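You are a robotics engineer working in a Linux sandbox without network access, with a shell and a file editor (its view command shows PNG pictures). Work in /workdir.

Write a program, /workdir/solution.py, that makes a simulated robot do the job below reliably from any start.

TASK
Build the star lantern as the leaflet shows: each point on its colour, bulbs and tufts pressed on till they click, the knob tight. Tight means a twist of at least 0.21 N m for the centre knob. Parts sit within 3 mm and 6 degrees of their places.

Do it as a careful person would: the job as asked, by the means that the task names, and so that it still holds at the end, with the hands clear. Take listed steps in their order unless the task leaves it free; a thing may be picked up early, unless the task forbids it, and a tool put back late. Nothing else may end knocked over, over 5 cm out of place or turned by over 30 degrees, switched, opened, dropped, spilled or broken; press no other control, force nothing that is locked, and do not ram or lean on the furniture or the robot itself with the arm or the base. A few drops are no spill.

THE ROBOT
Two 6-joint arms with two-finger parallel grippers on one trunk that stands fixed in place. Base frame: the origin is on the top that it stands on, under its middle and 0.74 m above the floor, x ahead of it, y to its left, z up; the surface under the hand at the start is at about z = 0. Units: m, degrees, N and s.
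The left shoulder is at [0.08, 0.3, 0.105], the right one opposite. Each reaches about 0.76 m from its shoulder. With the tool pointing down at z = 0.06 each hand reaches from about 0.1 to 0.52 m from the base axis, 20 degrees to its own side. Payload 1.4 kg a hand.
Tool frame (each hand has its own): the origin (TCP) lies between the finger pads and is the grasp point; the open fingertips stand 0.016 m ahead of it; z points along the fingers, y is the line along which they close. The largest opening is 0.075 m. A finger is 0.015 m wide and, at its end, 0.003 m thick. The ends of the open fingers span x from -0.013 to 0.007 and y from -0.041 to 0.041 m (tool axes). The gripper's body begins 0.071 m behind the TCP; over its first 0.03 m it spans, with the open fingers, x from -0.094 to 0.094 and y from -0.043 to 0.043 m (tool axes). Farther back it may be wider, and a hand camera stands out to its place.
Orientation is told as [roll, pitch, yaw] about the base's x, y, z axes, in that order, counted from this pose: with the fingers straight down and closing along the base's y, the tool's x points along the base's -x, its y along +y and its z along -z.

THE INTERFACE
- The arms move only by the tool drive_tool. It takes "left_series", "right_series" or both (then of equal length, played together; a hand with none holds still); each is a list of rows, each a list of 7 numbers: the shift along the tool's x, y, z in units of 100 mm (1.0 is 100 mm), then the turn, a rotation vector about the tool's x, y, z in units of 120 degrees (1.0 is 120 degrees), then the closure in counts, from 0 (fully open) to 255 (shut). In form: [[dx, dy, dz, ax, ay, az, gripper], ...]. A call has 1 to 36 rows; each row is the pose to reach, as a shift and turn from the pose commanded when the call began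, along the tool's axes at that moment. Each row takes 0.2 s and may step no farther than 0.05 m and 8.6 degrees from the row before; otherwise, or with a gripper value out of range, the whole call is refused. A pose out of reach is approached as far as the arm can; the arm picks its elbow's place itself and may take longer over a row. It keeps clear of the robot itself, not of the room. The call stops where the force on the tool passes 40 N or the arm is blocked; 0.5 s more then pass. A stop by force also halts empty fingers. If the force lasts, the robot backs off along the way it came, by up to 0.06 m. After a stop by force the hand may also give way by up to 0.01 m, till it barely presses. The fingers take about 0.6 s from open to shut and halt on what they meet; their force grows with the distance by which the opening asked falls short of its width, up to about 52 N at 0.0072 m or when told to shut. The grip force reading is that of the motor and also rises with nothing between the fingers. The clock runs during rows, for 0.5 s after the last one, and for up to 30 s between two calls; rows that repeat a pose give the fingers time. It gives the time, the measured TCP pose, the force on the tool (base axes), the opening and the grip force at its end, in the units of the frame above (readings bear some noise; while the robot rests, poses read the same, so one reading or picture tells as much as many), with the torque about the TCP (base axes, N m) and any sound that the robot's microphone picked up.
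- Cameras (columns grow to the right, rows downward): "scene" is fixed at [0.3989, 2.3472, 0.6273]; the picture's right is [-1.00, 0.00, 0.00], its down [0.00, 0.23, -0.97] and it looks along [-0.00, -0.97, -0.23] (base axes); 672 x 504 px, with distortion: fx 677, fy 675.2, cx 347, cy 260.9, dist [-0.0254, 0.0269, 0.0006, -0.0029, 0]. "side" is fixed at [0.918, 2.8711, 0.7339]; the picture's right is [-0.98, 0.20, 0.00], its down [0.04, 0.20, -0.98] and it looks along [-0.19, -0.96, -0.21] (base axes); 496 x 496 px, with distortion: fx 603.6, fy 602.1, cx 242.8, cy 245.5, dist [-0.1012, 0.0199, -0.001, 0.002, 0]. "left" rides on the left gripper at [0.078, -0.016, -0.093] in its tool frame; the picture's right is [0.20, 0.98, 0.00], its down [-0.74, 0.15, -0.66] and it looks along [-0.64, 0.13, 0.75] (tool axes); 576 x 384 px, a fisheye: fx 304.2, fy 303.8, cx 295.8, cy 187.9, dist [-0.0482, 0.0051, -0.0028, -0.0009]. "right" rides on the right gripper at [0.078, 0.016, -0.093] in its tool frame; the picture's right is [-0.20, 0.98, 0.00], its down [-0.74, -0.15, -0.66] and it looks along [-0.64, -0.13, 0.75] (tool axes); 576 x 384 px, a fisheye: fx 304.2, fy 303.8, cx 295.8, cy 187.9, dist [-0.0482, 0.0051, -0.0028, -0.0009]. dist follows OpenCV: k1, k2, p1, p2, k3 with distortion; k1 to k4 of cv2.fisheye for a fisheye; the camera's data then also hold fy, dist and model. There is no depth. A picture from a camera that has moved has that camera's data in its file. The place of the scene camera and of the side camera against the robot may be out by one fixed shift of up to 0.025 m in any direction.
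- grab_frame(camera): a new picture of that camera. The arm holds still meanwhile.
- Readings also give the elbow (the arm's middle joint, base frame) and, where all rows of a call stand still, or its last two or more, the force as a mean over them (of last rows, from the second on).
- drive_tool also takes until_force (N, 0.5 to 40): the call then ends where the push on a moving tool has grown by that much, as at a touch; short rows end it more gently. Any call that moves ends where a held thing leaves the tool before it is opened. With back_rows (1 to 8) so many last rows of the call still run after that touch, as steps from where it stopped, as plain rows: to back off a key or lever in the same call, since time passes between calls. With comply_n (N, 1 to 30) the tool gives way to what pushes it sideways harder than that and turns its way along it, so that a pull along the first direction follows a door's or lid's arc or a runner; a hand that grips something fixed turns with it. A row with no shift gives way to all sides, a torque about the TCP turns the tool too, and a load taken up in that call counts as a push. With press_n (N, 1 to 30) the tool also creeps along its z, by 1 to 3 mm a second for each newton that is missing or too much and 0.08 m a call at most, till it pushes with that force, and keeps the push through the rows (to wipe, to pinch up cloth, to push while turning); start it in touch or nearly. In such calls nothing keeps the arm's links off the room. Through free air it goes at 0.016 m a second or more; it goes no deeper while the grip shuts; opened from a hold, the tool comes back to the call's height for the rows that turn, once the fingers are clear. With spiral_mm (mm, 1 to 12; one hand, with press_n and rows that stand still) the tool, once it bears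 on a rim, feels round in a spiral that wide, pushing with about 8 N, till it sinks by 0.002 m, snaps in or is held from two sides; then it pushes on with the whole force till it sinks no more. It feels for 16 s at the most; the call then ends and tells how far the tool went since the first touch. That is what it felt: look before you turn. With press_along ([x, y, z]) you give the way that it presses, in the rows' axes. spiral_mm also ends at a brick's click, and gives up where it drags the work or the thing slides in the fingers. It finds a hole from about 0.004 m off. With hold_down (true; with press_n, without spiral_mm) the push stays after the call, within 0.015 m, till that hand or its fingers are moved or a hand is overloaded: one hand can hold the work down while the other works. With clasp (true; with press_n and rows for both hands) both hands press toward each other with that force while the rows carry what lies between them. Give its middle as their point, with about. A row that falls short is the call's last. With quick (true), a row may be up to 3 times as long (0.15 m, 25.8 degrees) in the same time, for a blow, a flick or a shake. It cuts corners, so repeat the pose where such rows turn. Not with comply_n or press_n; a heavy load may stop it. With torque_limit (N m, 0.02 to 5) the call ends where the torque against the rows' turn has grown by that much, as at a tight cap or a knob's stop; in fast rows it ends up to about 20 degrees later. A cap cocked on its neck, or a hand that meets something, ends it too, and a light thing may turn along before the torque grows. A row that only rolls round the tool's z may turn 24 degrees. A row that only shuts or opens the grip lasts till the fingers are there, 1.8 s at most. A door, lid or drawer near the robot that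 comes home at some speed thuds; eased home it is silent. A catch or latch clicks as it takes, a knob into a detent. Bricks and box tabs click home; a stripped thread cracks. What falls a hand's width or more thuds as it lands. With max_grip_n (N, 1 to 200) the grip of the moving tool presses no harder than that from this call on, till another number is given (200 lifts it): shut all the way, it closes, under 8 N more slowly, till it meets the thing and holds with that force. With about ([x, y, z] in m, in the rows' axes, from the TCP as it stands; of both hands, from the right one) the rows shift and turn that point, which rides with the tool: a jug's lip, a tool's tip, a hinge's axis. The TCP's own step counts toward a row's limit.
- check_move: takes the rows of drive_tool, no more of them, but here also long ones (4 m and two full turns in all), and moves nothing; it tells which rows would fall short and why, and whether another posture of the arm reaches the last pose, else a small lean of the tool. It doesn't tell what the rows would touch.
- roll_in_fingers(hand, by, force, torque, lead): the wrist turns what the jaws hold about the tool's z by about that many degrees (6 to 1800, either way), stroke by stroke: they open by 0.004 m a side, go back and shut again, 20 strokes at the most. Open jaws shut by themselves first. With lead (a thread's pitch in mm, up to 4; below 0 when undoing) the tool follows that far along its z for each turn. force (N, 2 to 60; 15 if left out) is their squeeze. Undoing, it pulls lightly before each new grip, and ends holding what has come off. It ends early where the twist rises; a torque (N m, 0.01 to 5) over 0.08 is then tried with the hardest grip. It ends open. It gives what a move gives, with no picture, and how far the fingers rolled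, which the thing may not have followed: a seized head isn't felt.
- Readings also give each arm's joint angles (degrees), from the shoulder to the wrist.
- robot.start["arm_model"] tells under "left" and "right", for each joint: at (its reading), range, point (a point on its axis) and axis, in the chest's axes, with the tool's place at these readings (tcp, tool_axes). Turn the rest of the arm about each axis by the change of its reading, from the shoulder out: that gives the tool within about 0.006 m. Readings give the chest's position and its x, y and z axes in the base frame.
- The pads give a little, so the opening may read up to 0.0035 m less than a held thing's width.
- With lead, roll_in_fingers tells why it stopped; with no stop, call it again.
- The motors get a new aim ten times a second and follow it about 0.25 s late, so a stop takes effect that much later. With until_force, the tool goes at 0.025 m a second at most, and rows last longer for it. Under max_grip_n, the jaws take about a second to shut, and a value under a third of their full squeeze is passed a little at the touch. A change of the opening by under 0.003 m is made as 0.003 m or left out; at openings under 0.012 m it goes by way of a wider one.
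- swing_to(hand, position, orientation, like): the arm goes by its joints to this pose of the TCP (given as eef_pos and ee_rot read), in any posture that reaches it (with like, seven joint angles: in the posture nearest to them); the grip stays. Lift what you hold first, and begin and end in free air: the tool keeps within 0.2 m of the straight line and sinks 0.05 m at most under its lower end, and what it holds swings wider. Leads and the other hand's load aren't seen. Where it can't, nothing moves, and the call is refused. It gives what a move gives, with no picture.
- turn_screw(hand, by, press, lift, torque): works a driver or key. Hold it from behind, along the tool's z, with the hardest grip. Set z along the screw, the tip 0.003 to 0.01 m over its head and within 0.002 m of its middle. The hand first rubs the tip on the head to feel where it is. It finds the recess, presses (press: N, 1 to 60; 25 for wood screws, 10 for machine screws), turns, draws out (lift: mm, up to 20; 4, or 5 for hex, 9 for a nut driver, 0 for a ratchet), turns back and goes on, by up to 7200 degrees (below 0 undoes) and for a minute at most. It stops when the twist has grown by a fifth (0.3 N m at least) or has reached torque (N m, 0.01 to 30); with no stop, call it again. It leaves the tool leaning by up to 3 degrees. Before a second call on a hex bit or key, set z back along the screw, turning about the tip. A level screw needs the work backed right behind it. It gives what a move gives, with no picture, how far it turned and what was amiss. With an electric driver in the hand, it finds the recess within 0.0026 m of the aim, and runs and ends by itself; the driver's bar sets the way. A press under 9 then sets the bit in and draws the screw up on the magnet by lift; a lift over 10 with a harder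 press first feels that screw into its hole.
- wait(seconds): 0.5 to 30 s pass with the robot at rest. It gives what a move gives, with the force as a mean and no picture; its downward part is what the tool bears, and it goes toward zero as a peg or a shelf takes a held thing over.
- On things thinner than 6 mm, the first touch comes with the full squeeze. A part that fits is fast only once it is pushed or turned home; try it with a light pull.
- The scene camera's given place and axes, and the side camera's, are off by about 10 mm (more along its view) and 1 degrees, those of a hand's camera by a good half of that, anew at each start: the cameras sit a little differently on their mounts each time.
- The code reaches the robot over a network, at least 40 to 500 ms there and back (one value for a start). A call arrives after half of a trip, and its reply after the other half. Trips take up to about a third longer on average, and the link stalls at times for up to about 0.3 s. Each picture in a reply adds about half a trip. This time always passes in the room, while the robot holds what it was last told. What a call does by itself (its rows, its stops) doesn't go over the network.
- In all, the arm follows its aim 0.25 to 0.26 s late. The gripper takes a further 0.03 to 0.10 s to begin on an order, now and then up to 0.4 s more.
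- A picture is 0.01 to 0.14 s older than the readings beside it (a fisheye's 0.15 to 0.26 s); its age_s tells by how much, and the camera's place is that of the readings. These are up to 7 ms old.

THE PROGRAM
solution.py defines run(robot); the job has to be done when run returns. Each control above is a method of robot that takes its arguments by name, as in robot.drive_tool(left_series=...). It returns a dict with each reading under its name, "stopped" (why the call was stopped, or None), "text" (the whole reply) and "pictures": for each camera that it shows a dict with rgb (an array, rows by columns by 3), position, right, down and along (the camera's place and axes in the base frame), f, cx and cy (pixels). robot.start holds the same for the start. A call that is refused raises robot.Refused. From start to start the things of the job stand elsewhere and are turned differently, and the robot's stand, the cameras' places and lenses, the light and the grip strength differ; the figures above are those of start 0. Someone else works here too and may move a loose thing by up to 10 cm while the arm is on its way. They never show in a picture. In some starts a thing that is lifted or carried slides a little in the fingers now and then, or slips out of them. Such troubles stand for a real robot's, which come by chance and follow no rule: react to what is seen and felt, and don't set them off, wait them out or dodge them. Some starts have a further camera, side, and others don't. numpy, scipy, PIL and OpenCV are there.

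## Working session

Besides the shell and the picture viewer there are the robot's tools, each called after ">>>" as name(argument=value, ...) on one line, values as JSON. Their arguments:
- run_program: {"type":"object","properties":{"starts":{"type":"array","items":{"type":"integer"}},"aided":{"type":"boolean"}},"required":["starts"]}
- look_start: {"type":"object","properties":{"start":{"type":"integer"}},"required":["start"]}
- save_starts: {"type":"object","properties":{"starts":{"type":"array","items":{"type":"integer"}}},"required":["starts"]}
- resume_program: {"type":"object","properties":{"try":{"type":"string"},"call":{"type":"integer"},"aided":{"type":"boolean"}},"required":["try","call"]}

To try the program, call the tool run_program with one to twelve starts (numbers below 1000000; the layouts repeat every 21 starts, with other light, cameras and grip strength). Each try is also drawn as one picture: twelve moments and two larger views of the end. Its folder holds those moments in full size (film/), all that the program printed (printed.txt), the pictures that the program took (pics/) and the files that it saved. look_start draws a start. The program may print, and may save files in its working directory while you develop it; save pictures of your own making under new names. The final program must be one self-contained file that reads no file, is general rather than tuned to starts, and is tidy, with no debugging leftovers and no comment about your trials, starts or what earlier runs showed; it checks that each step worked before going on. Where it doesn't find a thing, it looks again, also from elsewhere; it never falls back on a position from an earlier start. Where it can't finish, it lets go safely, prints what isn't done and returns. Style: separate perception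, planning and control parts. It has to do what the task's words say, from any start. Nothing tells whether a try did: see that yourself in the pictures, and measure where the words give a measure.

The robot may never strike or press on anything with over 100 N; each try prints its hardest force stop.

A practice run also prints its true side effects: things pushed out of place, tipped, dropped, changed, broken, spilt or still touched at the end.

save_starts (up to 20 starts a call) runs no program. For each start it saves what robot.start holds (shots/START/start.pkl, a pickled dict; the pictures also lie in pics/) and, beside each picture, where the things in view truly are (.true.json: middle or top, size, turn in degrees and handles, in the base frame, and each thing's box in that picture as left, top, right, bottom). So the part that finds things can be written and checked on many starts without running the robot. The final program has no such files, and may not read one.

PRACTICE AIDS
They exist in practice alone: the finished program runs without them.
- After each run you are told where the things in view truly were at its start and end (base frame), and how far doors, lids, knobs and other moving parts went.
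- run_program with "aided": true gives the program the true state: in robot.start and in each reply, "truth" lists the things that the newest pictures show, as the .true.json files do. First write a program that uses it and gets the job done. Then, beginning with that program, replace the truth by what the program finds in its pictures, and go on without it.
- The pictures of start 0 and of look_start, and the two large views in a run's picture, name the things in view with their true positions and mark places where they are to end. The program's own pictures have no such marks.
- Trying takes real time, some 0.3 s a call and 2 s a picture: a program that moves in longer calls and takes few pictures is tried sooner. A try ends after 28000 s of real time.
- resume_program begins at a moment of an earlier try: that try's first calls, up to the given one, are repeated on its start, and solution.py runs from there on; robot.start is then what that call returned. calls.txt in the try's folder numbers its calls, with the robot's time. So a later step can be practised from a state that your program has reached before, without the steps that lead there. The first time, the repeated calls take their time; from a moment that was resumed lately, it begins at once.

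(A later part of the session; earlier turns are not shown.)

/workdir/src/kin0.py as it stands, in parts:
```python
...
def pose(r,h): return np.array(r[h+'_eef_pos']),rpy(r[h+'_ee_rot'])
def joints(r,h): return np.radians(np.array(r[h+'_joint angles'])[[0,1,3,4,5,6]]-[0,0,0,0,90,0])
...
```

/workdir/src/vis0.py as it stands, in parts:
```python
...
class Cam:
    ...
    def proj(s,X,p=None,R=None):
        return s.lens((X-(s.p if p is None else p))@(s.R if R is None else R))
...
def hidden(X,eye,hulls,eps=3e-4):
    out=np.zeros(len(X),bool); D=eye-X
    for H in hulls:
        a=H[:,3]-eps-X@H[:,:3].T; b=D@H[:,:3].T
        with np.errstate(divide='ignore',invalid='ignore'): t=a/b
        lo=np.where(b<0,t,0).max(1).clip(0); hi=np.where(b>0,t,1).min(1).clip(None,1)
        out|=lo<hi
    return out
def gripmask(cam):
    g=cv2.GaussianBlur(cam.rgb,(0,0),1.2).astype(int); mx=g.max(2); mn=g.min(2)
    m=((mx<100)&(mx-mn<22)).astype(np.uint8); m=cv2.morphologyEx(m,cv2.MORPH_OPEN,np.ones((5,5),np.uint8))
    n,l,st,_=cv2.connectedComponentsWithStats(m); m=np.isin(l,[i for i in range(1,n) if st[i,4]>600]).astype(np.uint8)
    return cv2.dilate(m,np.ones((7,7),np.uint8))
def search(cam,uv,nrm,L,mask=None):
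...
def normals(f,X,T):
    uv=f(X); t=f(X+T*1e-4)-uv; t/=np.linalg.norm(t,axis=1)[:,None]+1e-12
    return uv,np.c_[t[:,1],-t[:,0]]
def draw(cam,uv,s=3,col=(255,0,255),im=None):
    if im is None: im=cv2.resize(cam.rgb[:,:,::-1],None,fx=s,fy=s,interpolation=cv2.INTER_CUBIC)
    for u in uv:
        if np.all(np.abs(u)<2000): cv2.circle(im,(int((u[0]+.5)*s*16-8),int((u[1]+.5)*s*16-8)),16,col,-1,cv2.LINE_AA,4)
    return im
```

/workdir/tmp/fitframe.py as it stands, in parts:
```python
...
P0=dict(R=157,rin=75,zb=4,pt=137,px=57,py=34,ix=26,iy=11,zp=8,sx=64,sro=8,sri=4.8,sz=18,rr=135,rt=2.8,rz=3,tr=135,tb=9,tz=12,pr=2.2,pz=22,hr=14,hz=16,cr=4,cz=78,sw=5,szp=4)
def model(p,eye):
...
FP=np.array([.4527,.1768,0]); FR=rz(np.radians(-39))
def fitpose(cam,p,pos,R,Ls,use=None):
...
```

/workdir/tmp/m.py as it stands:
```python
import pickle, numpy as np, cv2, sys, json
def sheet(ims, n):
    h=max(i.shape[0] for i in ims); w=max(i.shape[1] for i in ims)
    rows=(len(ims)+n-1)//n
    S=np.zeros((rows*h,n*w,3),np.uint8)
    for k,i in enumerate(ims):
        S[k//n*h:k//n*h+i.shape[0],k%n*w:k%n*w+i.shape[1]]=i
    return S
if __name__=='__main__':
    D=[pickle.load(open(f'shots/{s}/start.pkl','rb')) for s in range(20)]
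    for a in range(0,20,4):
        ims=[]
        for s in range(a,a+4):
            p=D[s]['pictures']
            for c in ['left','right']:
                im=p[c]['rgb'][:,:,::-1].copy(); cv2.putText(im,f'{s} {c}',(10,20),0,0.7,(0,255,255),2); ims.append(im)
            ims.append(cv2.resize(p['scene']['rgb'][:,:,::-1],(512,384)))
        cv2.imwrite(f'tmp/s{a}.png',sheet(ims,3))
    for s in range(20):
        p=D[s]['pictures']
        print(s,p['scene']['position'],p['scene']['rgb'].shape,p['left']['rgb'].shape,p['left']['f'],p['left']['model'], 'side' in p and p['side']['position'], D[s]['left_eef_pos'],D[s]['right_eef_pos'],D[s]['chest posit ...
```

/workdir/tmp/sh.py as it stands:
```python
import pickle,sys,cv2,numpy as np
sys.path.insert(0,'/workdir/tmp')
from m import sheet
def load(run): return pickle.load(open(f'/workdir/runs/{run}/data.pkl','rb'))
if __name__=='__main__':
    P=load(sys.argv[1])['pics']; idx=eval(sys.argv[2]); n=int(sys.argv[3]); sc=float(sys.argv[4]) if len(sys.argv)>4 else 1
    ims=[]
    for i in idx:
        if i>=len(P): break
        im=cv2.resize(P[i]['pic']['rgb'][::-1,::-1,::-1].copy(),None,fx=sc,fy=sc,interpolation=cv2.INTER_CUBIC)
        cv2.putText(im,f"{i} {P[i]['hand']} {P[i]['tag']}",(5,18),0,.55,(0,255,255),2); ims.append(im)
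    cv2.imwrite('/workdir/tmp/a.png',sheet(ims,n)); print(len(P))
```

View /workdir/tmp/a.png

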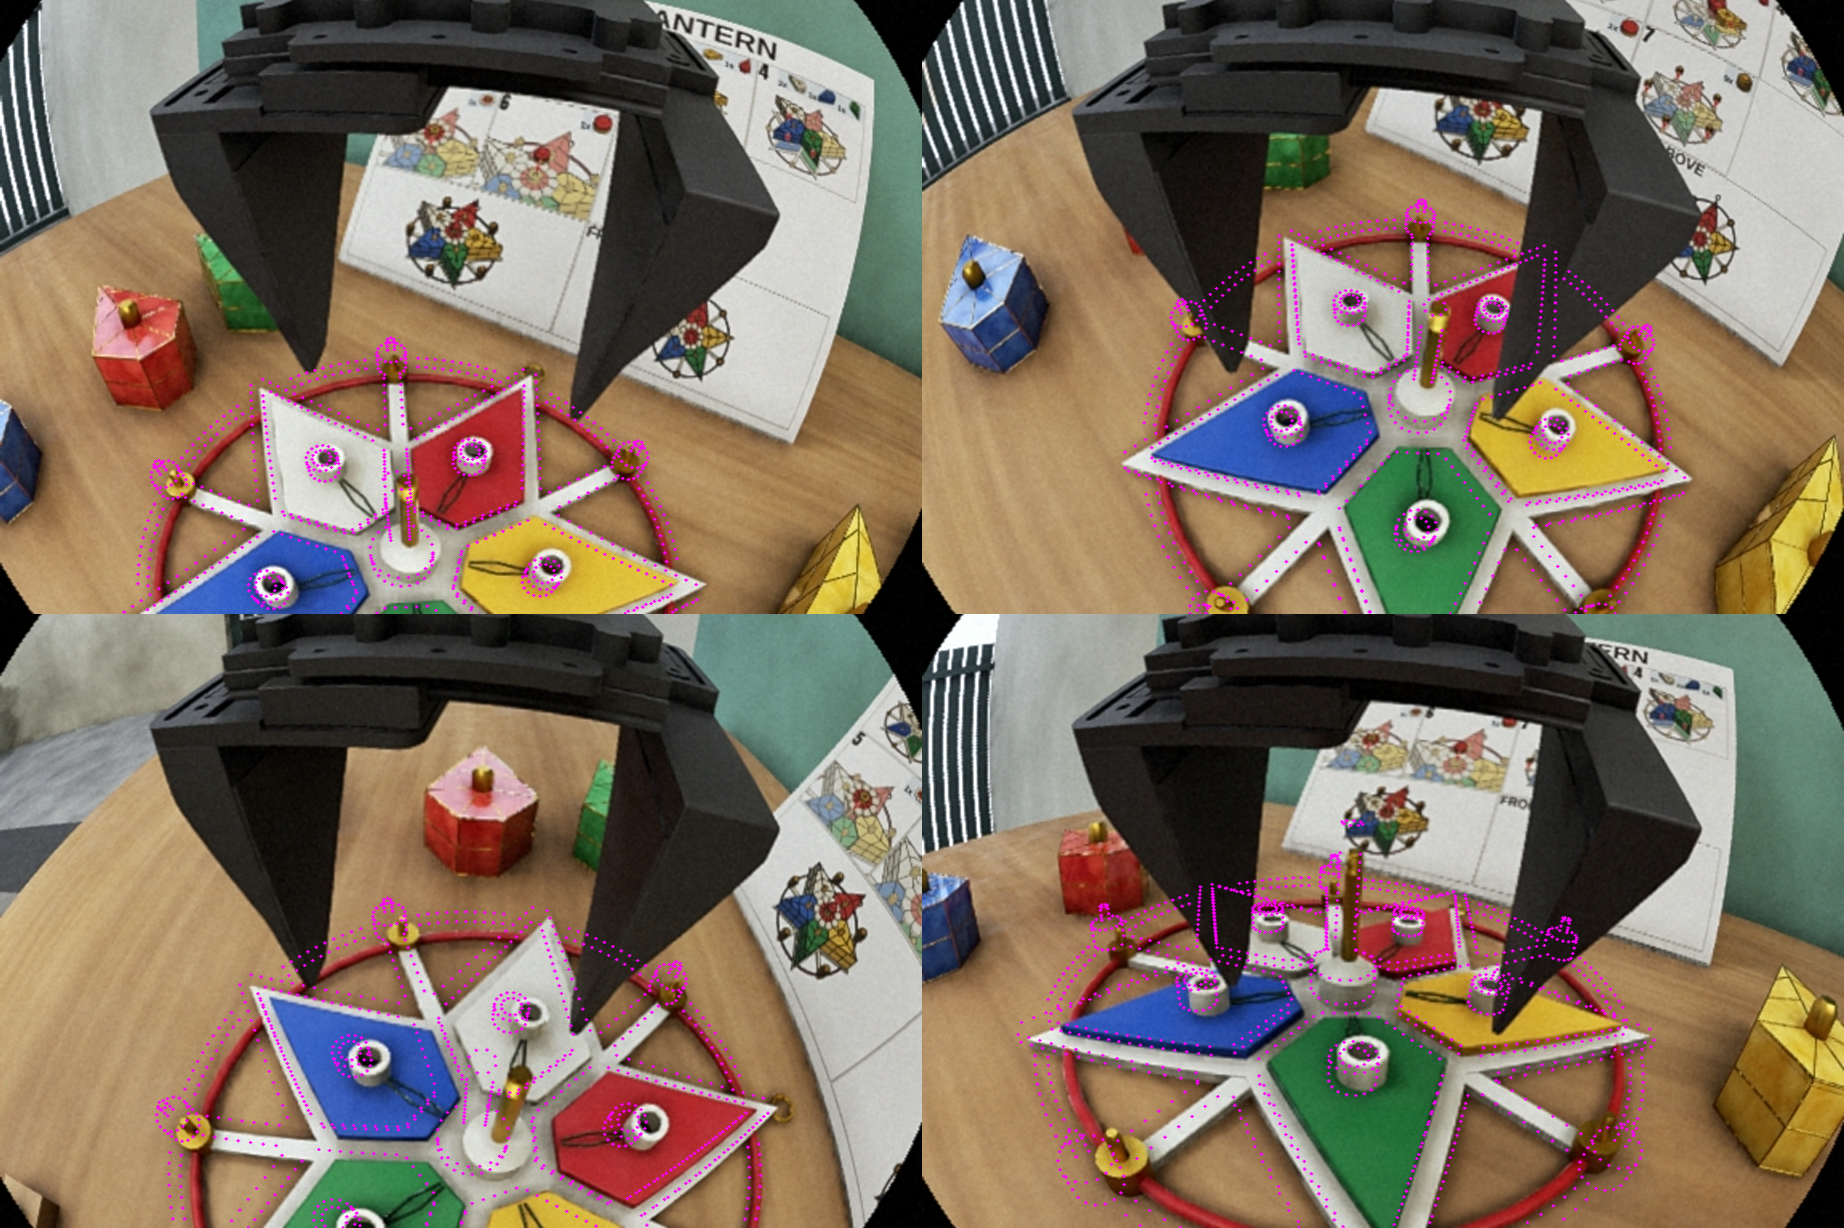

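```bash
cd /workdir; cat > tmp/ba.py <<'E'
from fitframe import *
P=load('005_start0')['pics']; ids=[19,20,21,22,23,24,25,26,27,28,29,33,35]
p=dict(P0); p.update(rr=126,tr=126,R=157.2)
cams=[Cam(P[i]['pic']) for i in ids]; poses=[]; masks=[gripmask(c) for c in cams]
for c in cams:
    pos,R,*_=fitpose(c,p,FR.T@(c.p-FP),FR.T@c.R,[14,12,10,8,6,5],('plate','start','spoke','ring')); poses.append([pos,R])
keys=[k for k in p if k not in('R',)]
for L in [6,5,4,3,3,2,2,2]:
    n=len(keys); A=np.eye(n+6*len(cams))*.05; b=np.zeros(len(A)); res=[]
    for ci,(cam,(pos,R)) in enumerate(zip(cams,poses)):
        X,T,tag,H=model(p,pos); v=~hidden(X,pos,H)
        uv,nr=normals(lambda x:cam.proj(x,pos,R),X,T); d,st,ok=search(cam,uv,nr,L,masks[ci]); ok&=v
        # skip the lower of two edges closer than 2.5 px
        ok&=~np.array([t.startswith('platezb') or t=='starb' for t in tag])|(np.linalg.norm(cam.proj(X+[0,0,.004],pos,R)-uv,axis=1)*np.abs(((cam.proj(X+[0,0,.004],pos,R)-uv)*nr).sum(1))/ (np.linalg.norm(cam.proj(X+[0,0,.004],pos,R)-uv,axis=1)+1e-9)>3)
        J=np.zeros((len(X),len(A)))
        for j,k in enumerate(keys): J[:,j]=((cam.proj(model({**p,k:p[k]+.01},pos)[0],pos,R)-uv)*nr).sum(1)*100
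        for j,e in enumerate(np.eye(6)*1e-5): J[:,n+6*ci+j]=((cam.proj(X,pos+e[:3],ex(e[3:])@R)-uv)*nr).sum(1)*100
        w=ok*np.minimum(st,30)/30/(1+(d/(L*.3))**2); A+=J.T@(J*w[:,None]); b+=J.T@(w*d); res.append(np.median(np.abs(d[ok])))
    dx=np.linalg.solve(A,b)
    for j,k in enumerate(keys): p[k]+=dx[j]
    for ci in range(len(cams)): e=dx[n+6*ci:n+6*ci+6]*1e-3; poses[ci]=[poses[ci][0]+e[:3],ex(e[3:])@poses[ci][1]]
    print(L,np.round(res,2))
print({k:round(float(v),2) for k,v in p.items()})
pickle.dump((p,ids,poses),open('/workdir/tmp/ba.pkl','wb'))
ims=[]
for i,cam,(pos,R) in zip(ids,cams,poses):
    pt=FP+FR@pos; Rt=FR@R; tp,TR=pose(P[i]['r'],'left')
    print(i,np.degrees(joints(P[i]['r'],'left')).round(0),'dpos',(1000*(pt-cam.p)).round(1),'drot',np.degrees(rv(Rt@cam.R.T)).round(2),'tool',(1000*TR.T@(pt-cam.p)).round(1),np.degrees(TR.T@rv(Rt@cam.R.T)).round(2))
    if i in(26,28):
        X,T,tag,H=model(p,pos); v=~hidden(X,pos,H); ims.append(draw(cam,cam.proj(X[v],pos,R),3.2)[::-1,::-1][420:,150:1700])
cv2.imwrite('/workdir/tmp/a.png',sheet(ims,1))
E
cd tmp; time python3 ba.py
```

```text
6 [1.13 1.41 1.14 1.59 1.23 1.34 1.29 1.23 1.14 1.56 1.03 1.11 1.09]
5 [0.76 1.03 0.56 1.21 0.6  0.82 0.95 0.54 0.61 0.99 0.53 0.64 0.67]
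4 [0.65 0.88 0.54 1.1  0.54 0.67 0.8  0.46 0.52 0.73 0.47 0.56 0.63]
3 [0.57 0.74 0.46 0.91 0.48 0.56 0.69 0.45 0.47 0.62 0.46 0.41 0.57]
3 [0.51 0.66 0.43 0.83 0.45 0.48 0.65 0.42 0.47 0.53 0.42 0.37 0.57]
2 [0.42 0.56 0.39 0.68 0.4  0.42 0.5  0.39 0.42 0.46 0.38 0.33 0.51]
2 [0.37 0.53 0.34 0.6  0.35 0.36 0.45 0.34 0.38 0.43 0.35 0.33 0.52]
2 [0.3  0.44 0.3  0.52 0.3  0.32 0.42 0.33 0.37 0.43 0.33 0.32 0.49]
{'R': 157.2, 'rin': 74.13, 'zb': 0.3, 'pt': 137.95, 'px': 57.3, 'py': 34.54, 'ix': 26.26, 'iy': 12.0, 'zp': 5.86, 'sx': 66.06, 'sro': 8.75, 'sri': 5.25, 'sz': 17.84, 'rr': 130.99, 'rt': 1.59, 'rz': -1.23, 'tr': 131.94, 'tb': 9.01, 'tz': 7.09, 'pr': 1.73, 'pz': 17.84, 'hr': 13.95, 'hz': 14.2, 'cr': 3.75, 'cz': 75.61, 'sw': 5.07, 'szp': -1.05}
19 [16. 11. 75. 74. -2. -4.] dpos [-17.2   8.7   0.9] drot [-0.24 -2.79 -0.89] tool [17.6  2.  -7.5] [-0.4  -2.69  1.12]
20 [14. 29. 60. 76. -2. -5.] dpos [-18.3   7.7  -2.4] drot [-0.54 -3.4  -1.08] tool [19.8  1.1 -2.9] [-0.32 -3.37  1.23]
21 [19. 37. 50. 82. -1. -2.] dpos [-15.7   8.3   1.2] drot [-0.6  -2.99 -0.95] tool [17.1  2.1 -4.6] [-0.31 -3.    1.05]
22 [ 7. 44. 40. 81. -1. -2.] dpos [-16.1  13.3  -2.1] drot [-0.95 -2.89 -1.05] tool [18.  10.5 -2.5] [ 0.73 -3.    0.9 ]
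23 [30. 46. 37. 86. -1. -1.] dpos [-16.1   4.5  -0.6] drot [-0.57 -2.69 -1.1 ] tool [16.  -4.4 -2.5] [-0.66 -2.59  1.28]
24 [15. 35. 61. 85. -0.  4.] dpos [-14.2   7.8  -1. ] drot [-0.57 -2.6  -1.14] tool [15.4  5.   1.4] [ 0.05 -2.65  1.15]
25 [ 28.  39.  51.  85.  -3. -41.] dpos [-16.3   3.8  -0.5] drot [-0.4  -2.72 -0.52] tool [  9.5 -13.7  -0.6] [-2.33 -1.38  0.71]
26 [11. 38. 56. 84.  3. 50.] dpos [-17.6   8.4   0.4] drot [ 0.2  -2.92 -1.31] tool [ 8.4 17.6 -0.7] [ 1.75 -2.42  1.18]
27 [21. 13. 97. 61.  1.  2.] dpos [-14.3   7.5   1.1] drot [-0.33 -2.67 -0.62] tool [15.6  2.5 -3.5] [-0.45 -2.64  0.67]
28 [ 21.   4. 114.  38.   1.   1.] dpos [-17.7   7.5   1.3] drot [-0.01 -2.58 -0.96] tool [17.   1.2 -8.9] [-0.39 -2.44  1.21]
29 [22.  6. 97. 76.  1.  1.] dpos [-14.6   6.5  -1.5] drot [-0.54 -2.86 -0.78] tool [16.   1.   1.4] [-0.49 -2.88  0.75]
33 [51. 18. 94. 69.  0.  1.] dpos [-16.4   1.6  -2.4] drot [-1.19 -2.09 -1.03] tool [ 11.8 -11.4   2.6] [-0.84 -2.27  1.  ]
35 [48. 36. 55. 83.  0. -1.] dpos [-15.7   2.4  -7.9] drot [-0.93 -2.91 -1.06] tool [ 12.7 -10.5   6.6] [-1.51 -2.59  1.2 ]
real	0m24.438s
user	0m34.757s
sys	0m0.172s
```

View /workdir/tmp/a.png

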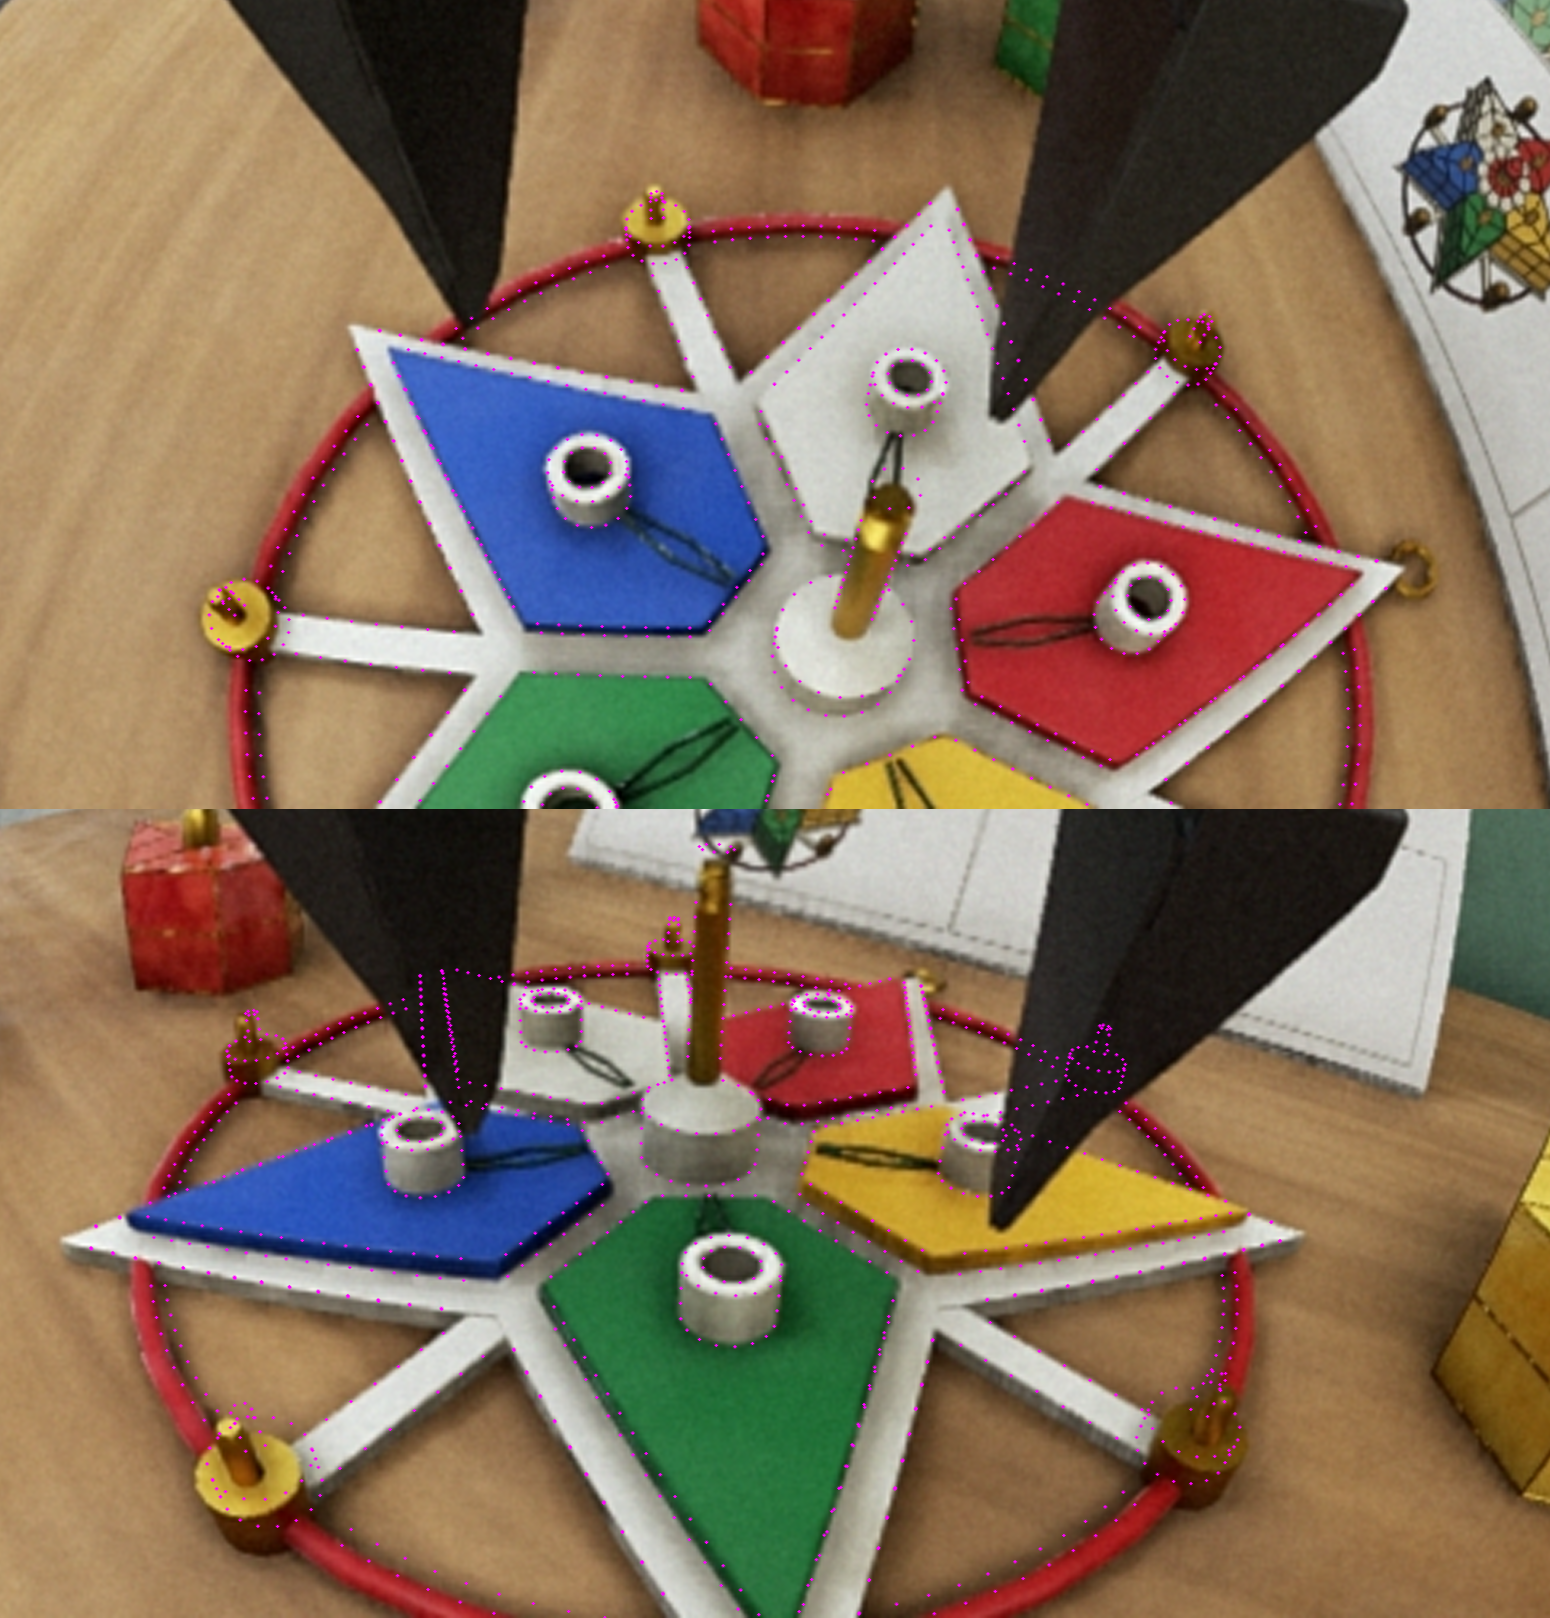

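```bash
cd /workdir; cat > tmp/ba0.py <<'E'
from fitframe import *
from scipy.optimize import least_squares
P=load('005_start0')['pics']
def pt(p,name,k):
    a=k*2*np.pi/5
    v={'tip':[p['R'],0,p['zb']],'tipb':[p['R'],0,0],'pt':[p['pt'],0,p['zp']],'s+':[p['px'],p['py'],p['zp']],'s-':[p['px'],-p['py'],p['zp']],'s+b':[p['px'],p['py'],p['zb']],'i+':[p['ix'],p['iy'],p['zp']],'i-':[p['ix'],-p['iy'],p['zp']],
       'sock':[p['sx'],0,p['sz']],'stud':[p['tr'],0,p['tz']],'pin':[p['tr'],0,p['pz']],'post':[0,0,p['cz']]}[name]
    if name in('stud','pin'): a+=np.pi/5
    return rz(a)@np.array(v)/1000
O={28:((50,124,0),[('tip',2,66,571),('tipb',2,70,588),('pt',2,146,540),('s+',2,612,597),('s+b',2,612,615),('i+',2,750,493),('i-',2,715,425),('tip',4,1617,561),('pt',4,1546,531),('s-',4,1148,593),('i-',4,990,493),('i+',4,1003,430),('s-',3,664,630),('s+',3,1110,622),('i-',3,803,515),('i+',3,945,513),
 ('sock',3,901,596),('sock',2,514,430),('sock',1,676,267),('sock',0,1015,273),('stud',2,298,862),('pin',2,274,800),('stud',3,1492,815),('pin',3,1517,765),('pin',1,292,290),('stud',1,298,333),('pin',0,828,175),('stud',0,827,212),('post',0,882,98)]),
 26:((90,164,1040),[('tip',2,264,1316),('pt',2,314,1345),('s-',2,718,1427),('i-',2,788,1590),('i+',2,708,1690),('s+',2,487,1688),('tip',1,1013,1142),('tip',0,1582,1618),('pt',0,1530,1627),('s+',0,1160,1528),('i+',0,1025,1643),('i-',0,1043,1775),('s-',0,1222,1862),('sock',2,562,1494),('sock',1,963,1381),('sock',0,1260,1656),('stud',1,646,1187),('pin',1,644,1146),('stud',2,125,1678),('pin',2,100,1655),('stud',0,1322,1335),('pin',0,1335,1306),('post',0,940,1542)])}
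keys='zb pt px py ix iy zp sx sz tr tz pz cz'.split(); cams={i:Cam(P[i]['pic']) for i in O}
def f(x):
    p={**P0,'R':157.2,**dict(zip(keys,x))}; r=[]
    for n,(i,((x0,y0,yo),obs)) in enumerate(O.items()):
        c=cams[i]; e=x[len(keys)+6*n:][:6]*1e-3; pos=FR.T@(c.p-FP)+e[:3]; R=ex(e[3:])@FR.T@c.R
        for nm,k,X,Y in obs: r+=list(c.proj(pt(p,nm,k),pos,R)-[575-(x0+(X+.5)/4-.5),383-(y0+(Y-yo+.5)/4-.5)])
    return np.array(r)
s=least_squares(f,np.r_[[P0[k] for k in keys],np.zeros(12)],loss='soft_l1',f_scale=.5); print(dict(zip(keys,s.x.round(2).tolist())),s.x[len(keys):]); print(s.fun.round(1))
E
cd tmp; python3 ba0.py
```

```text
{'zb': 4.38, 'pt': 137.85, 'px': 57.21, 'py': 34.59, 'ix': 26.61, 'iy': 12.44, 'zp': 9.78, 'sx': 66.15, 'sz': 22.48, 'tr': 135.86, 'tz': 9.23, 'pz': 20.12, 'cz': 76.65} [-19.514   -6.0589   6.5003  28.4871 -35.6324 -16.0814 -18.5146  -3.5778   7.6259  25.693  -33.9412 -22.5757]
[ 0.5  0.6 -0.2  0.1 -0.3  1.3  0.7  0.1  0.1 -1.9  0.  -0.4  1.  -0.6  0.  -0.1  0.2 -0.1 -0.8  0.6  0.4 -0.3 -0.9  0.1 -0.1  1.4  0.5  1.   0.3 -0.1  0.2 -0.5 -0.2
 -0.1 -0.1  0.4 -0.1 -0.3  0.2 -0.4  0.  -0.1 -0.1 -1.5 -0.  -0.  -0.6  0.8 -0.2 -0.2 -0.3 -0.1 -0.3  1.1 -0.1  1.6  0.1 -0.4 -0.3  0.4  0.1  0.7 -0.1 -0.2  0.2 -0.4
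  0.5 -1.2  0.2 -0.2  0.2  0.3  0.4 -0.  -0.1  0.9  0.9 -0.2  1.1 -0.8  1.1  0.4 -0.5 -0.5 -0.3  0.1 -0.3  0.1 -0.3  0.1 -0.1  0.7 -0.2 -0.9 -0.1 -0.3 -0.4 -0.1  0.2
 -0.2 -0.8  0.2 -0.1  0.8]
```

```bash
cd /workdir/tmp; python3 - <<'E'
s=open('ba.py').read()
s=s.replace("p.update(rr=126,tr=126,R=157.2)","p.update(rr=136,tr=136,R=157.2,zb=5,pt=138,px=57.2,py=34.6,ix=26.5,iy=12.2,zp=10.5,sx=66.1,sro=8.7,sri=5.2,sz=23,tz=10,pz=21,cz=78,rz=2.5,rt=3,rin=74,hz=19,szp=4)")
s=s.replace("pos,R,*_=fitpose(c,p,FR.T@(c.p-FP),FR.T@c.R,[14,12,10,8,6,5],('plate','start','spoke','ring'))","pos,R,*_=fitpose(c,p,FR.T@(c.p-FP+[-.018,.008,.004]),FR.T@ex(np.radians([-.5,-2.8,-1]))@c.R,[10,8,6,5,4,3],('plate','start','spoke','ring','sock','hole'))")
s=s.replace("for L in [6,5,4,3,3,2,2,2]:","for L in [3,3,3,2,2,2,2,2,2]:")
s=s.replace("A=np.eye(n+6*len(cams))*.05","A=np.eye(n+6*len(cams)+5)*.05")
s=s.replace("        w=ok*np.minimum","""        if INTR:
            m=(uv-cam.c)/cam.f; r2=(m*m).sum(1)
            J[:,-5]=m[:,0]*nr[:,0]; J[:,-4]=m[:,1]*nr[:,1]; J[:,-3]=nr[:,0]; J[:,-2]=nr[:,1]; J[:,-1]=((uv-cam.c)*nr).sum(1)*r2*1e-3
        w=ok*np.minimum""")
s=s.replace("    print(L,np.round(res,2))","""    for c in cams: c.f=c.f+dx[-5:-3]; c.c=c.c+dx[-3:-1]; c.k=c.k+[dx[-1]*1e-3,0,0,0]
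    print(L,np.round(res,2),cams[0].f,cams[0].c,cams[0].k[0])""")
s=s.replace("P=load(","INTR=int(sys.argv[1]);P=load(")
open('ba.py','w').write(s)
E
export OMP_NUM_THREADS=1; (python3 ba.py 1 > ba1.txt &) ; sleep 3; python3 ba.py 0; cat ba1.txt
```

```text
3 [0.34 0.36 0.36 0.41 0.35 0.41 0.37 0.38 0.49 0.52 0.4  0.32 0.33] [304.2 303.8] [295.8 187.9] -0.0482
3 [0.27 0.26 0.3  0.31 0.28 0.33 0.3  0.34 0.4  0.42 0.31 0.28 0.26] [304.2 303.8] [295.8 187.9] -0.0482
3 [0.25 0.26 0.28 0.32 0.28 0.32 0.28 0.3  0.36 0.39 0.29 0.28 0.26] [304.2 303.8] [295.8 187.9] -0.0482
2 [0.22 0.24 0.25 0.32 0.25 0.29 0.25 0.27 0.33 0.38 0.29 0.27 0.23] [304.2 303.8] [295.8 187.9] -0.0482
2 [0.2  0.2  0.22 0.28 0.23 0.25 0.21 0.24 0.32 0.35 0.27 0.26 0.21] [304.2 303.8] [295.8 187.9] -0.0482
2 [0.19 0.19 0.21 0.27 0.21 0.23 0.2  0.23 0.31 0.36 0.26 0.25 0.21] [304.2 303.8] [295.8 187.9] -0.0482
2 [0.19 0.19 0.2  0.27 0.2  0.23 0.19 0.22 0.31 0.36 0.27 0.25 0.21] [304.2 303.8] [295.8 187.9] -0.0482
2 [0.19 0.2  0.2  0.25 0.21 0.22 0.19 0.22 0.32 0.36 0.26 0.25 0.22] [304.2 303.8] [295.8 187.9] -0.0482
2 [0.19 0.19 0.2  0.25 0.2  0.22 0.19 0.22 0.32 0.36 0.26 0.25 0.21] [304.2 303.8] [295.8 187.9] -0.0482
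{'R': 157.2, 'rin': 74.21, 'zb': 5.52, 'pt': 137.31, 'px': 57.37, 'py': 34.58, 'ix': 26.38, 'iy': 12.06, 'zp': 11.24, 'sx': 66.16, 'sro': 8.81, 'sri': 5.26, 'sz': 23.26, 'rr': 134.89, 'rt': 2.9, 'rz': 2.28, 'tr': 135.24, 'tb': 8.89, 'tz': 10.7, 'pr': 2.5, 'pz': 21.12, 'hr': 13.96, 'hz': 19.6, 'cr': 3.72, 'cz': 77.04, 'sw': 5.06, 'szp': 4.21}
19 [16. 11. 75. 74. -2. -4.] dpos [-17.3   8.9   7.2] drot [-0.27 -2.71 -0.87] tool [ 15.6   2.2 -13.5] [-0.35 -2.62  1.08]
20 [14. 29. 60. 76. -2. -5.] dpos [-16.4   7.1   6.8] drot [-0.31 -2.64 -1.02] tool [ 15.4   1.1 -11.3] [-0.3  -2.58  1.16]
21 [19. 37. 50. 82. -1. -2.] dpos [-15.2   8.1   7.1] drot [-0.56 -2.81 -0.93] tool [ 15.4   2.1 -10.3] [-0.28 -2.82  1.03]
22 [ 7. 44. 40. 81. -1. -2.] dpos [-16.1   9.9   7.2] drot [ 0.02 -2.49 -0.78] tool [ 15.1   7.2 -11.3] [-0.21 -2.45  0.86]
23 [30. 46. 37. 86. -1. -1.] dpos [-15.5   4.7   5.1] drot [-0.59 -2.52 -1.12] tool [14.5 -4.  -8. ] [-0.55 -2.46  1.28]
24 [15. 35. 61. 85. -0.  4.] dpos [-14.3   7.4   4.4] drot [-0.49 -2.6  -1.09] tool [15.6  4.6 -4. ] [-0.03 -2.64  1.11]
25 [ 28.  39.  51.  85.  -3. -41.] dpos [-14.5   5.    6.5] drot [-0.64 -2.17 -0.65] tool [  9.3 -11.6  -7.5] [-1.72 -1.4   0.79]
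26 [11. 38. 56. 84.  3. 50.] dpos [-16.9   8.2   6.1] drot [ 0.25 -2.73 -1.25] tool [ 7.7 17.  -6.3] [ 1.58 -2.3   1.13]
27 [21. 13. 97. 61.  1.  2.] dpos [-14.5   7.2   6.5] drot [-0.26 -2.7  -0.58] tool [14.8  2.3 -8.8] [-0.53 -2.65  0.63]
28 [ 21.   4. 114.  38.   1.   1.] dpos [-17.9   7.4   6.8] drot [ 0.03 -2.57 -0.91] tool [ 15.   1. -14.] [-0.44 -2.42  1.18]
29 [22.  6. 97. 76.  1.  1.] dpos [-15.    6.6   3.6] drot [-0.58 -2.94 -0.75] tool [16.3  0.9 -3.7] [-0.48 -2.96  0.72]
33 [51. 18. 94. 69.  0.  1.] dpos [-15.9   2.2   2.6] drot [-1.27 -2.1  -1.08] tool [ 12.  -10.6  -2.4] [-0.8  -2.33  1.05]
35 [48. 36. 55. 83.  0. -1.] dpos [-16.5   1.9   3. ] drot [-1.23 -2.33 -1.08] tool [ 11.7 -11.3  -4.2] [-0.87 -2.45  1.16]
3 [0.34 0.36 0.36 0.41 0.35 0.41 0.37 0.38 0.49 0.52 0.4  0.32 0.33] [304.2099 303.8525] [295.6123 188.0583] -0.047570343250727315
3 [0.27 0.26 0.29 0.3  0.3  0.33 0.3  0.34 0.4  0.43 0.31 0.28 0.27] [304.112  303.7201] [295.5423 187.9803] -0.04765218267804343
3 [0.25 0.27 0.27 0.32 0.28 0.31 0.28 0.31 0.36 0.4  0.3  0.28 0.26] [303.9698 303.4703] [295.5524 187.7788] -0.047769943908821555
2 [0.22 0.24 0.25 0.31 0.25 0.28 0.25 0.27 0.34 0.38 0.29 0.27 0.22] [304.0216 303.479 ] [295.6755 187.5163] -0.04837372743852781
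2 [0.19 0.21 0.22 0.28 0.22 0.26 0.21 0.24 0.31 0.36 0.27 0.26 0.21] [303.9734 303.3466] [295.803  187.2458] -0.04868612147839729
2 [0.19 0.2  0.2  0.26 0.21 0.24 0.2  0.23 0.31 0.36 0.27 0.25 0.2 ] [303.8838 303.1397] [295.9219 186.9801] -0.048791328389068626
2 [0.19 0.19 0.2  0.26 0.21 0.23 0.2  0.22 0.32 0.35 0.26 0.26 0.2 ] [303.772  302.9298] [296.0302 186.7256] -0.04883181154039518
2 [0.19 0.18 0.2  0.25 0.21 0.22 0.19 0.21 0.31 0.35 0.26 0.25 0.2 ] [303.677  302.7513] [296.1161 186.4627] -0.04890024002805544
2 [0.19 0.19 0.19 0.26 0.21 0.22 0.19 0.22 0.32 0.35 0.26 0.25 0.2 ] [303.5868 302.581 ] [296.1834 186.2285] -0.04895249579241483
{'R': 157.2, 'rin': 74.17, 'zb': 5.51, 'pt': 137.36, 'px': 57.34, 'py': 34.56, 'ix': 26.37, 'iy': 12.06, 'zp': 11.19, 'sx': 66.12, 'sro': 8.81, 'sri': 5.26, 'sz': 23.23, 'rr': 134.87, 'rt': 2.9, 'rz': 2.3, 'tr': 135.19, 'tb': 8.88, 'tz': 10.74, 'pr': 2.51, 'pz': 21.16, 'hr': 13.97, 'hz': 19.54, 'cr': 3.72, 'cz': 77.01, 'sw': 5.06, 'szp': 4.18}
19 [16. 11. 75. 74. -2. -4.] dpos [-16.5   8.7   6.5] drot [-0.18 -2.45 -0.82] tool [ 15.1   2.2 -12.6] [-0.36 -2.35  1.03]
20 [14. 29. 60. 76. -2. -5.] dpos [-15.8   7.    6.1] drot [-0.22 -2.38 -0.98] tool [ 15.    1.2 -10.5] [-0.31 -2.31  1.12]
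21 [19. 37. 50. 82. -1. -2.] dpos [-14.6   8.1   6.5] drot [-0.49 -2.54 -0.89] tool [15.   2.3 -9.5] [-0.26 -2.54  0.98]
22 [ 7. 44. 40. 81. -1. -2.] dpos [-15.8   9.5   6.5] drot [ 0.14 -2.28 -0.72] tool [ 14.9   6.9 -10.5] [-0.31 -2.23  0.82]
23 [30. 46. 37. 86. -1. -1.] dpos [-14.9   5.    4.5] drot [-0.57 -2.26 -1.09] tool [14.2 -3.5 -7.3] [-0.45 -2.22  1.23]
24 [15. 35. 61. 85. -0.  4.] dpos [-13.7   7.3   3.8] drot [-0.41 -2.25 -1.06] tool [14.9  4.6 -3.5] [-0.04 -2.28  1.07]
25 [ 28.  39.  51.  85.  -3. -41.] dpos [-14.    4.8   5.8] drot [-0.42 -2.02 -0.6 ] tool [  9.  -11.2  -6.8] [-1.67 -1.14  0.74]
26 [11. 38. 56. 84.  3. 50.] dpos [-16.5   8.4   5.5] drot [ 0.08 -2.47 -1.21] tool [ 7.3 17.  -5.7] [ 1.55 -2.    1.09]
27 [21. 13. 97. 61.  1.  2.] dpos [-13.7   7.1   6.2] drot [-0.18 -2.34 -0.53] tool [14.2  2.4 -8.4] [-0.5  -2.28  0.59]
28 [ 21.   4. 114.  38.   1.   1.] dpos [-17.3   7.3   6.5] drot [ 0.09 -2.24 -0.88] tool [ 14.5   1.2 -13.5] [-0.4  -2.09  1.13]
29 [22.  6. 97. 76.  1.  1.] dpos [-14.1   6.4   3.3] drot [-0.46 -2.54 -0.7 ] tool [15.4  1.1 -3.4] [-0.46 -2.55  0.67]
33 [51. 18. 94. 69.  0.  1.] dpos [-14.8   2.4   2.4] drot [-1.17 -1.73 -1.01] tool [11.5 -9.7 -2.2] [-0.57 -2.02  0.99]
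35 [48. 36. 55. 83.  0. -1.] dpos [-15.5   2.2   2.4] drot [-1.17 -2.06 -1.02] tool [ 11.4 -10.4  -3.6] [-0.71 -2.23  1.09]
```

View /workdir/tmp/a.png

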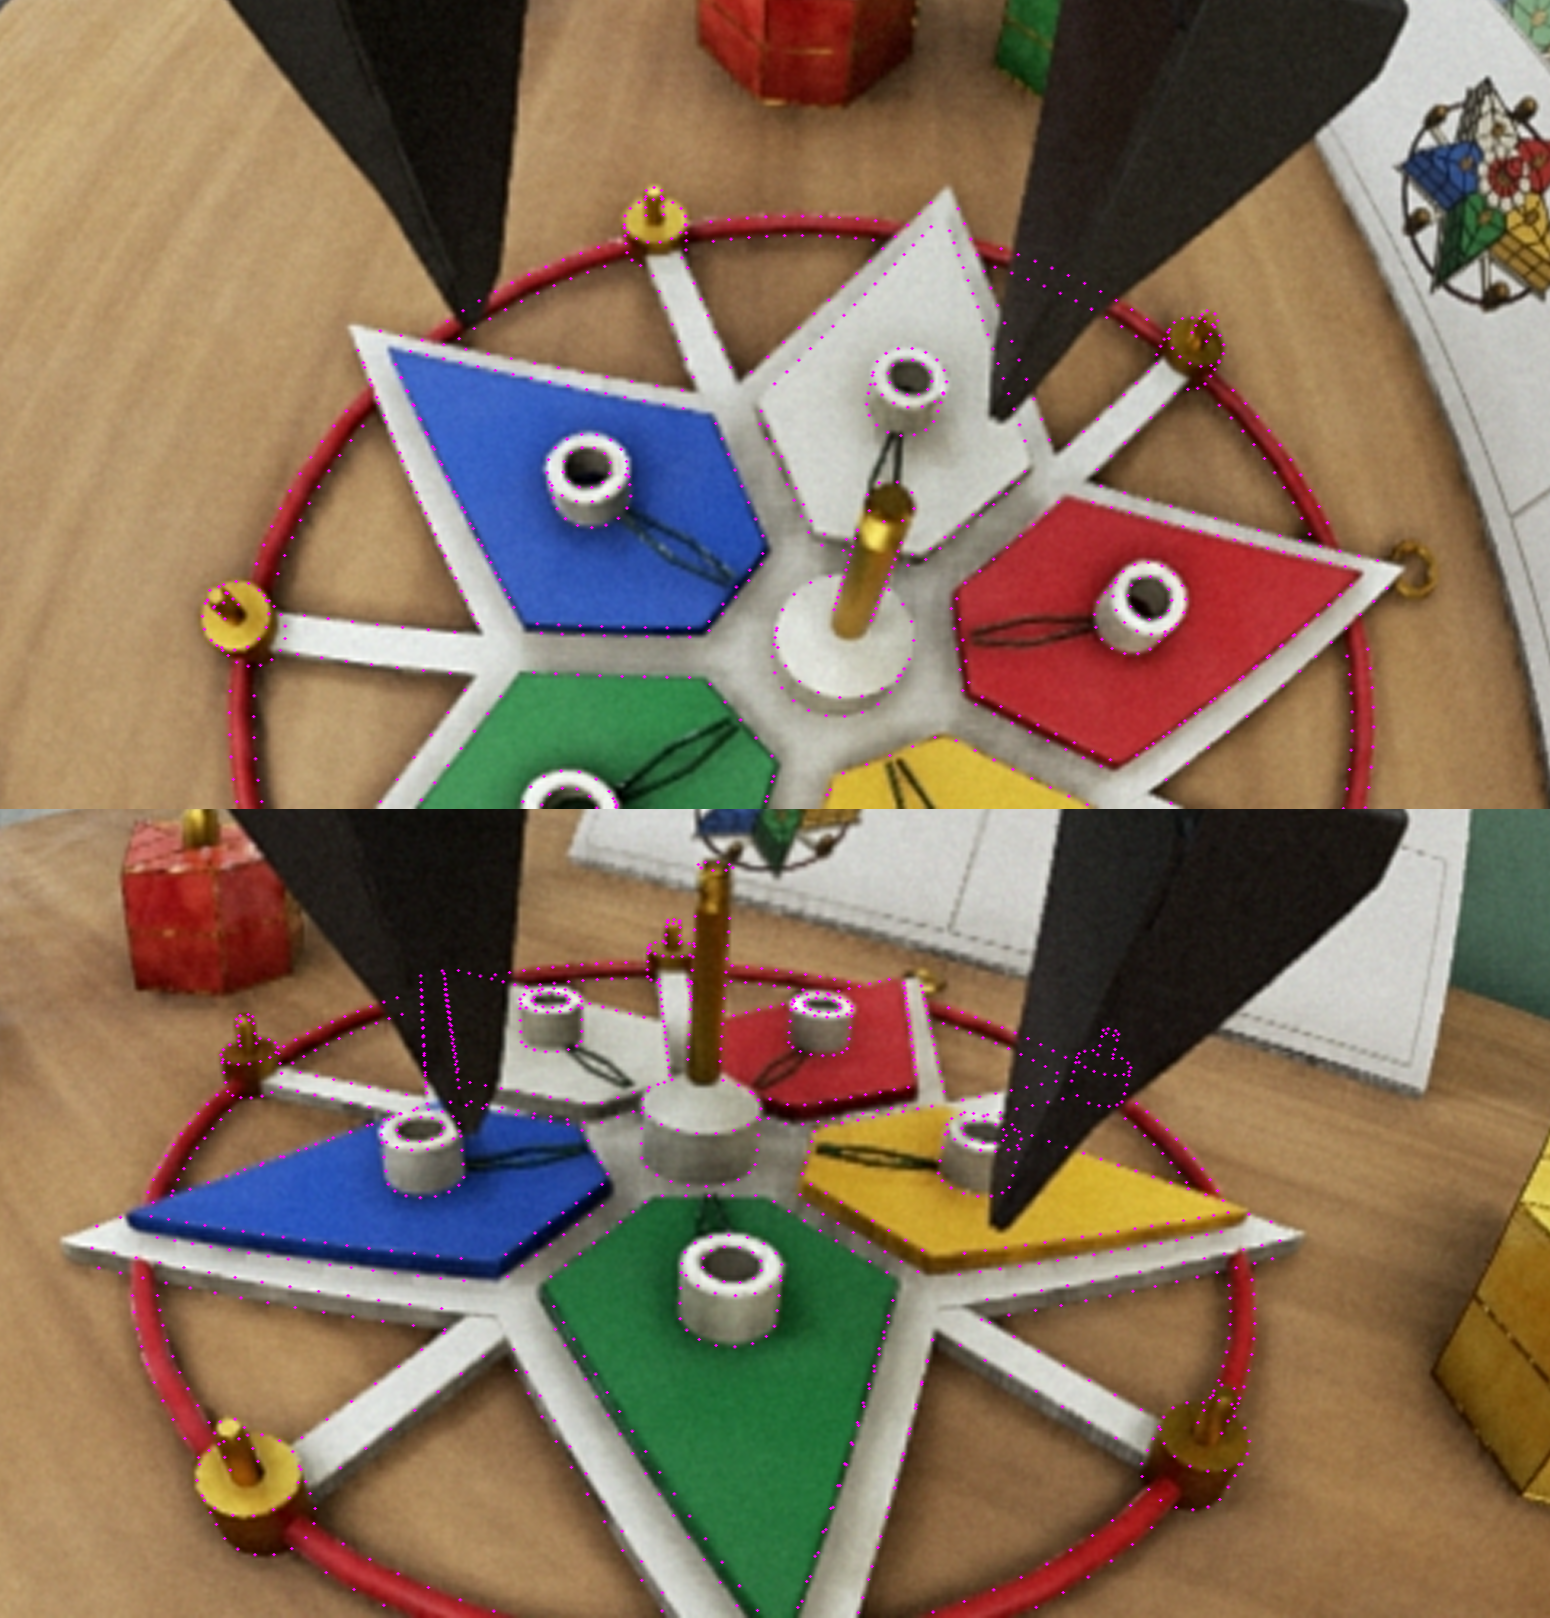

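```bash
cd /workdir
python3 - <<'E'
import sys; sys.path.insert(0,'tmp')
from sh import *
P=load('005_start0')['pics']
def br(i): return (255*(i/255.)**.55).astype(np.uint8)
def crop(i,x0,y0,x1,y1,s): return br(cv2.resize(P[i]['pic']['rgb'][::-1,::-1,::-1][y0:y1,x0:x1],None,fx=s,fy=s,interpolation=cv2.INTER_CUBIC))
a=crop(26,80,0,500,280,3); b=crop(16,120,0,420,280,3); c=crop(0,220,120,440,384,3); d=crop(8,230,120,400,384,3);e=crop(3,170,0,370,280,3)
S=np.zeros((1650,1900,3),np.uint8); S[:840,:1260]=a; S[:840,1260:1860]=e; S[840:1632,:660]=c; S[840:1632,660:1170]=d; S[840:1650,1170:1900]=b[:810,50:780]
cv2.imwrite('tmp/a.png',S)
E
```

```text
(no output)
```

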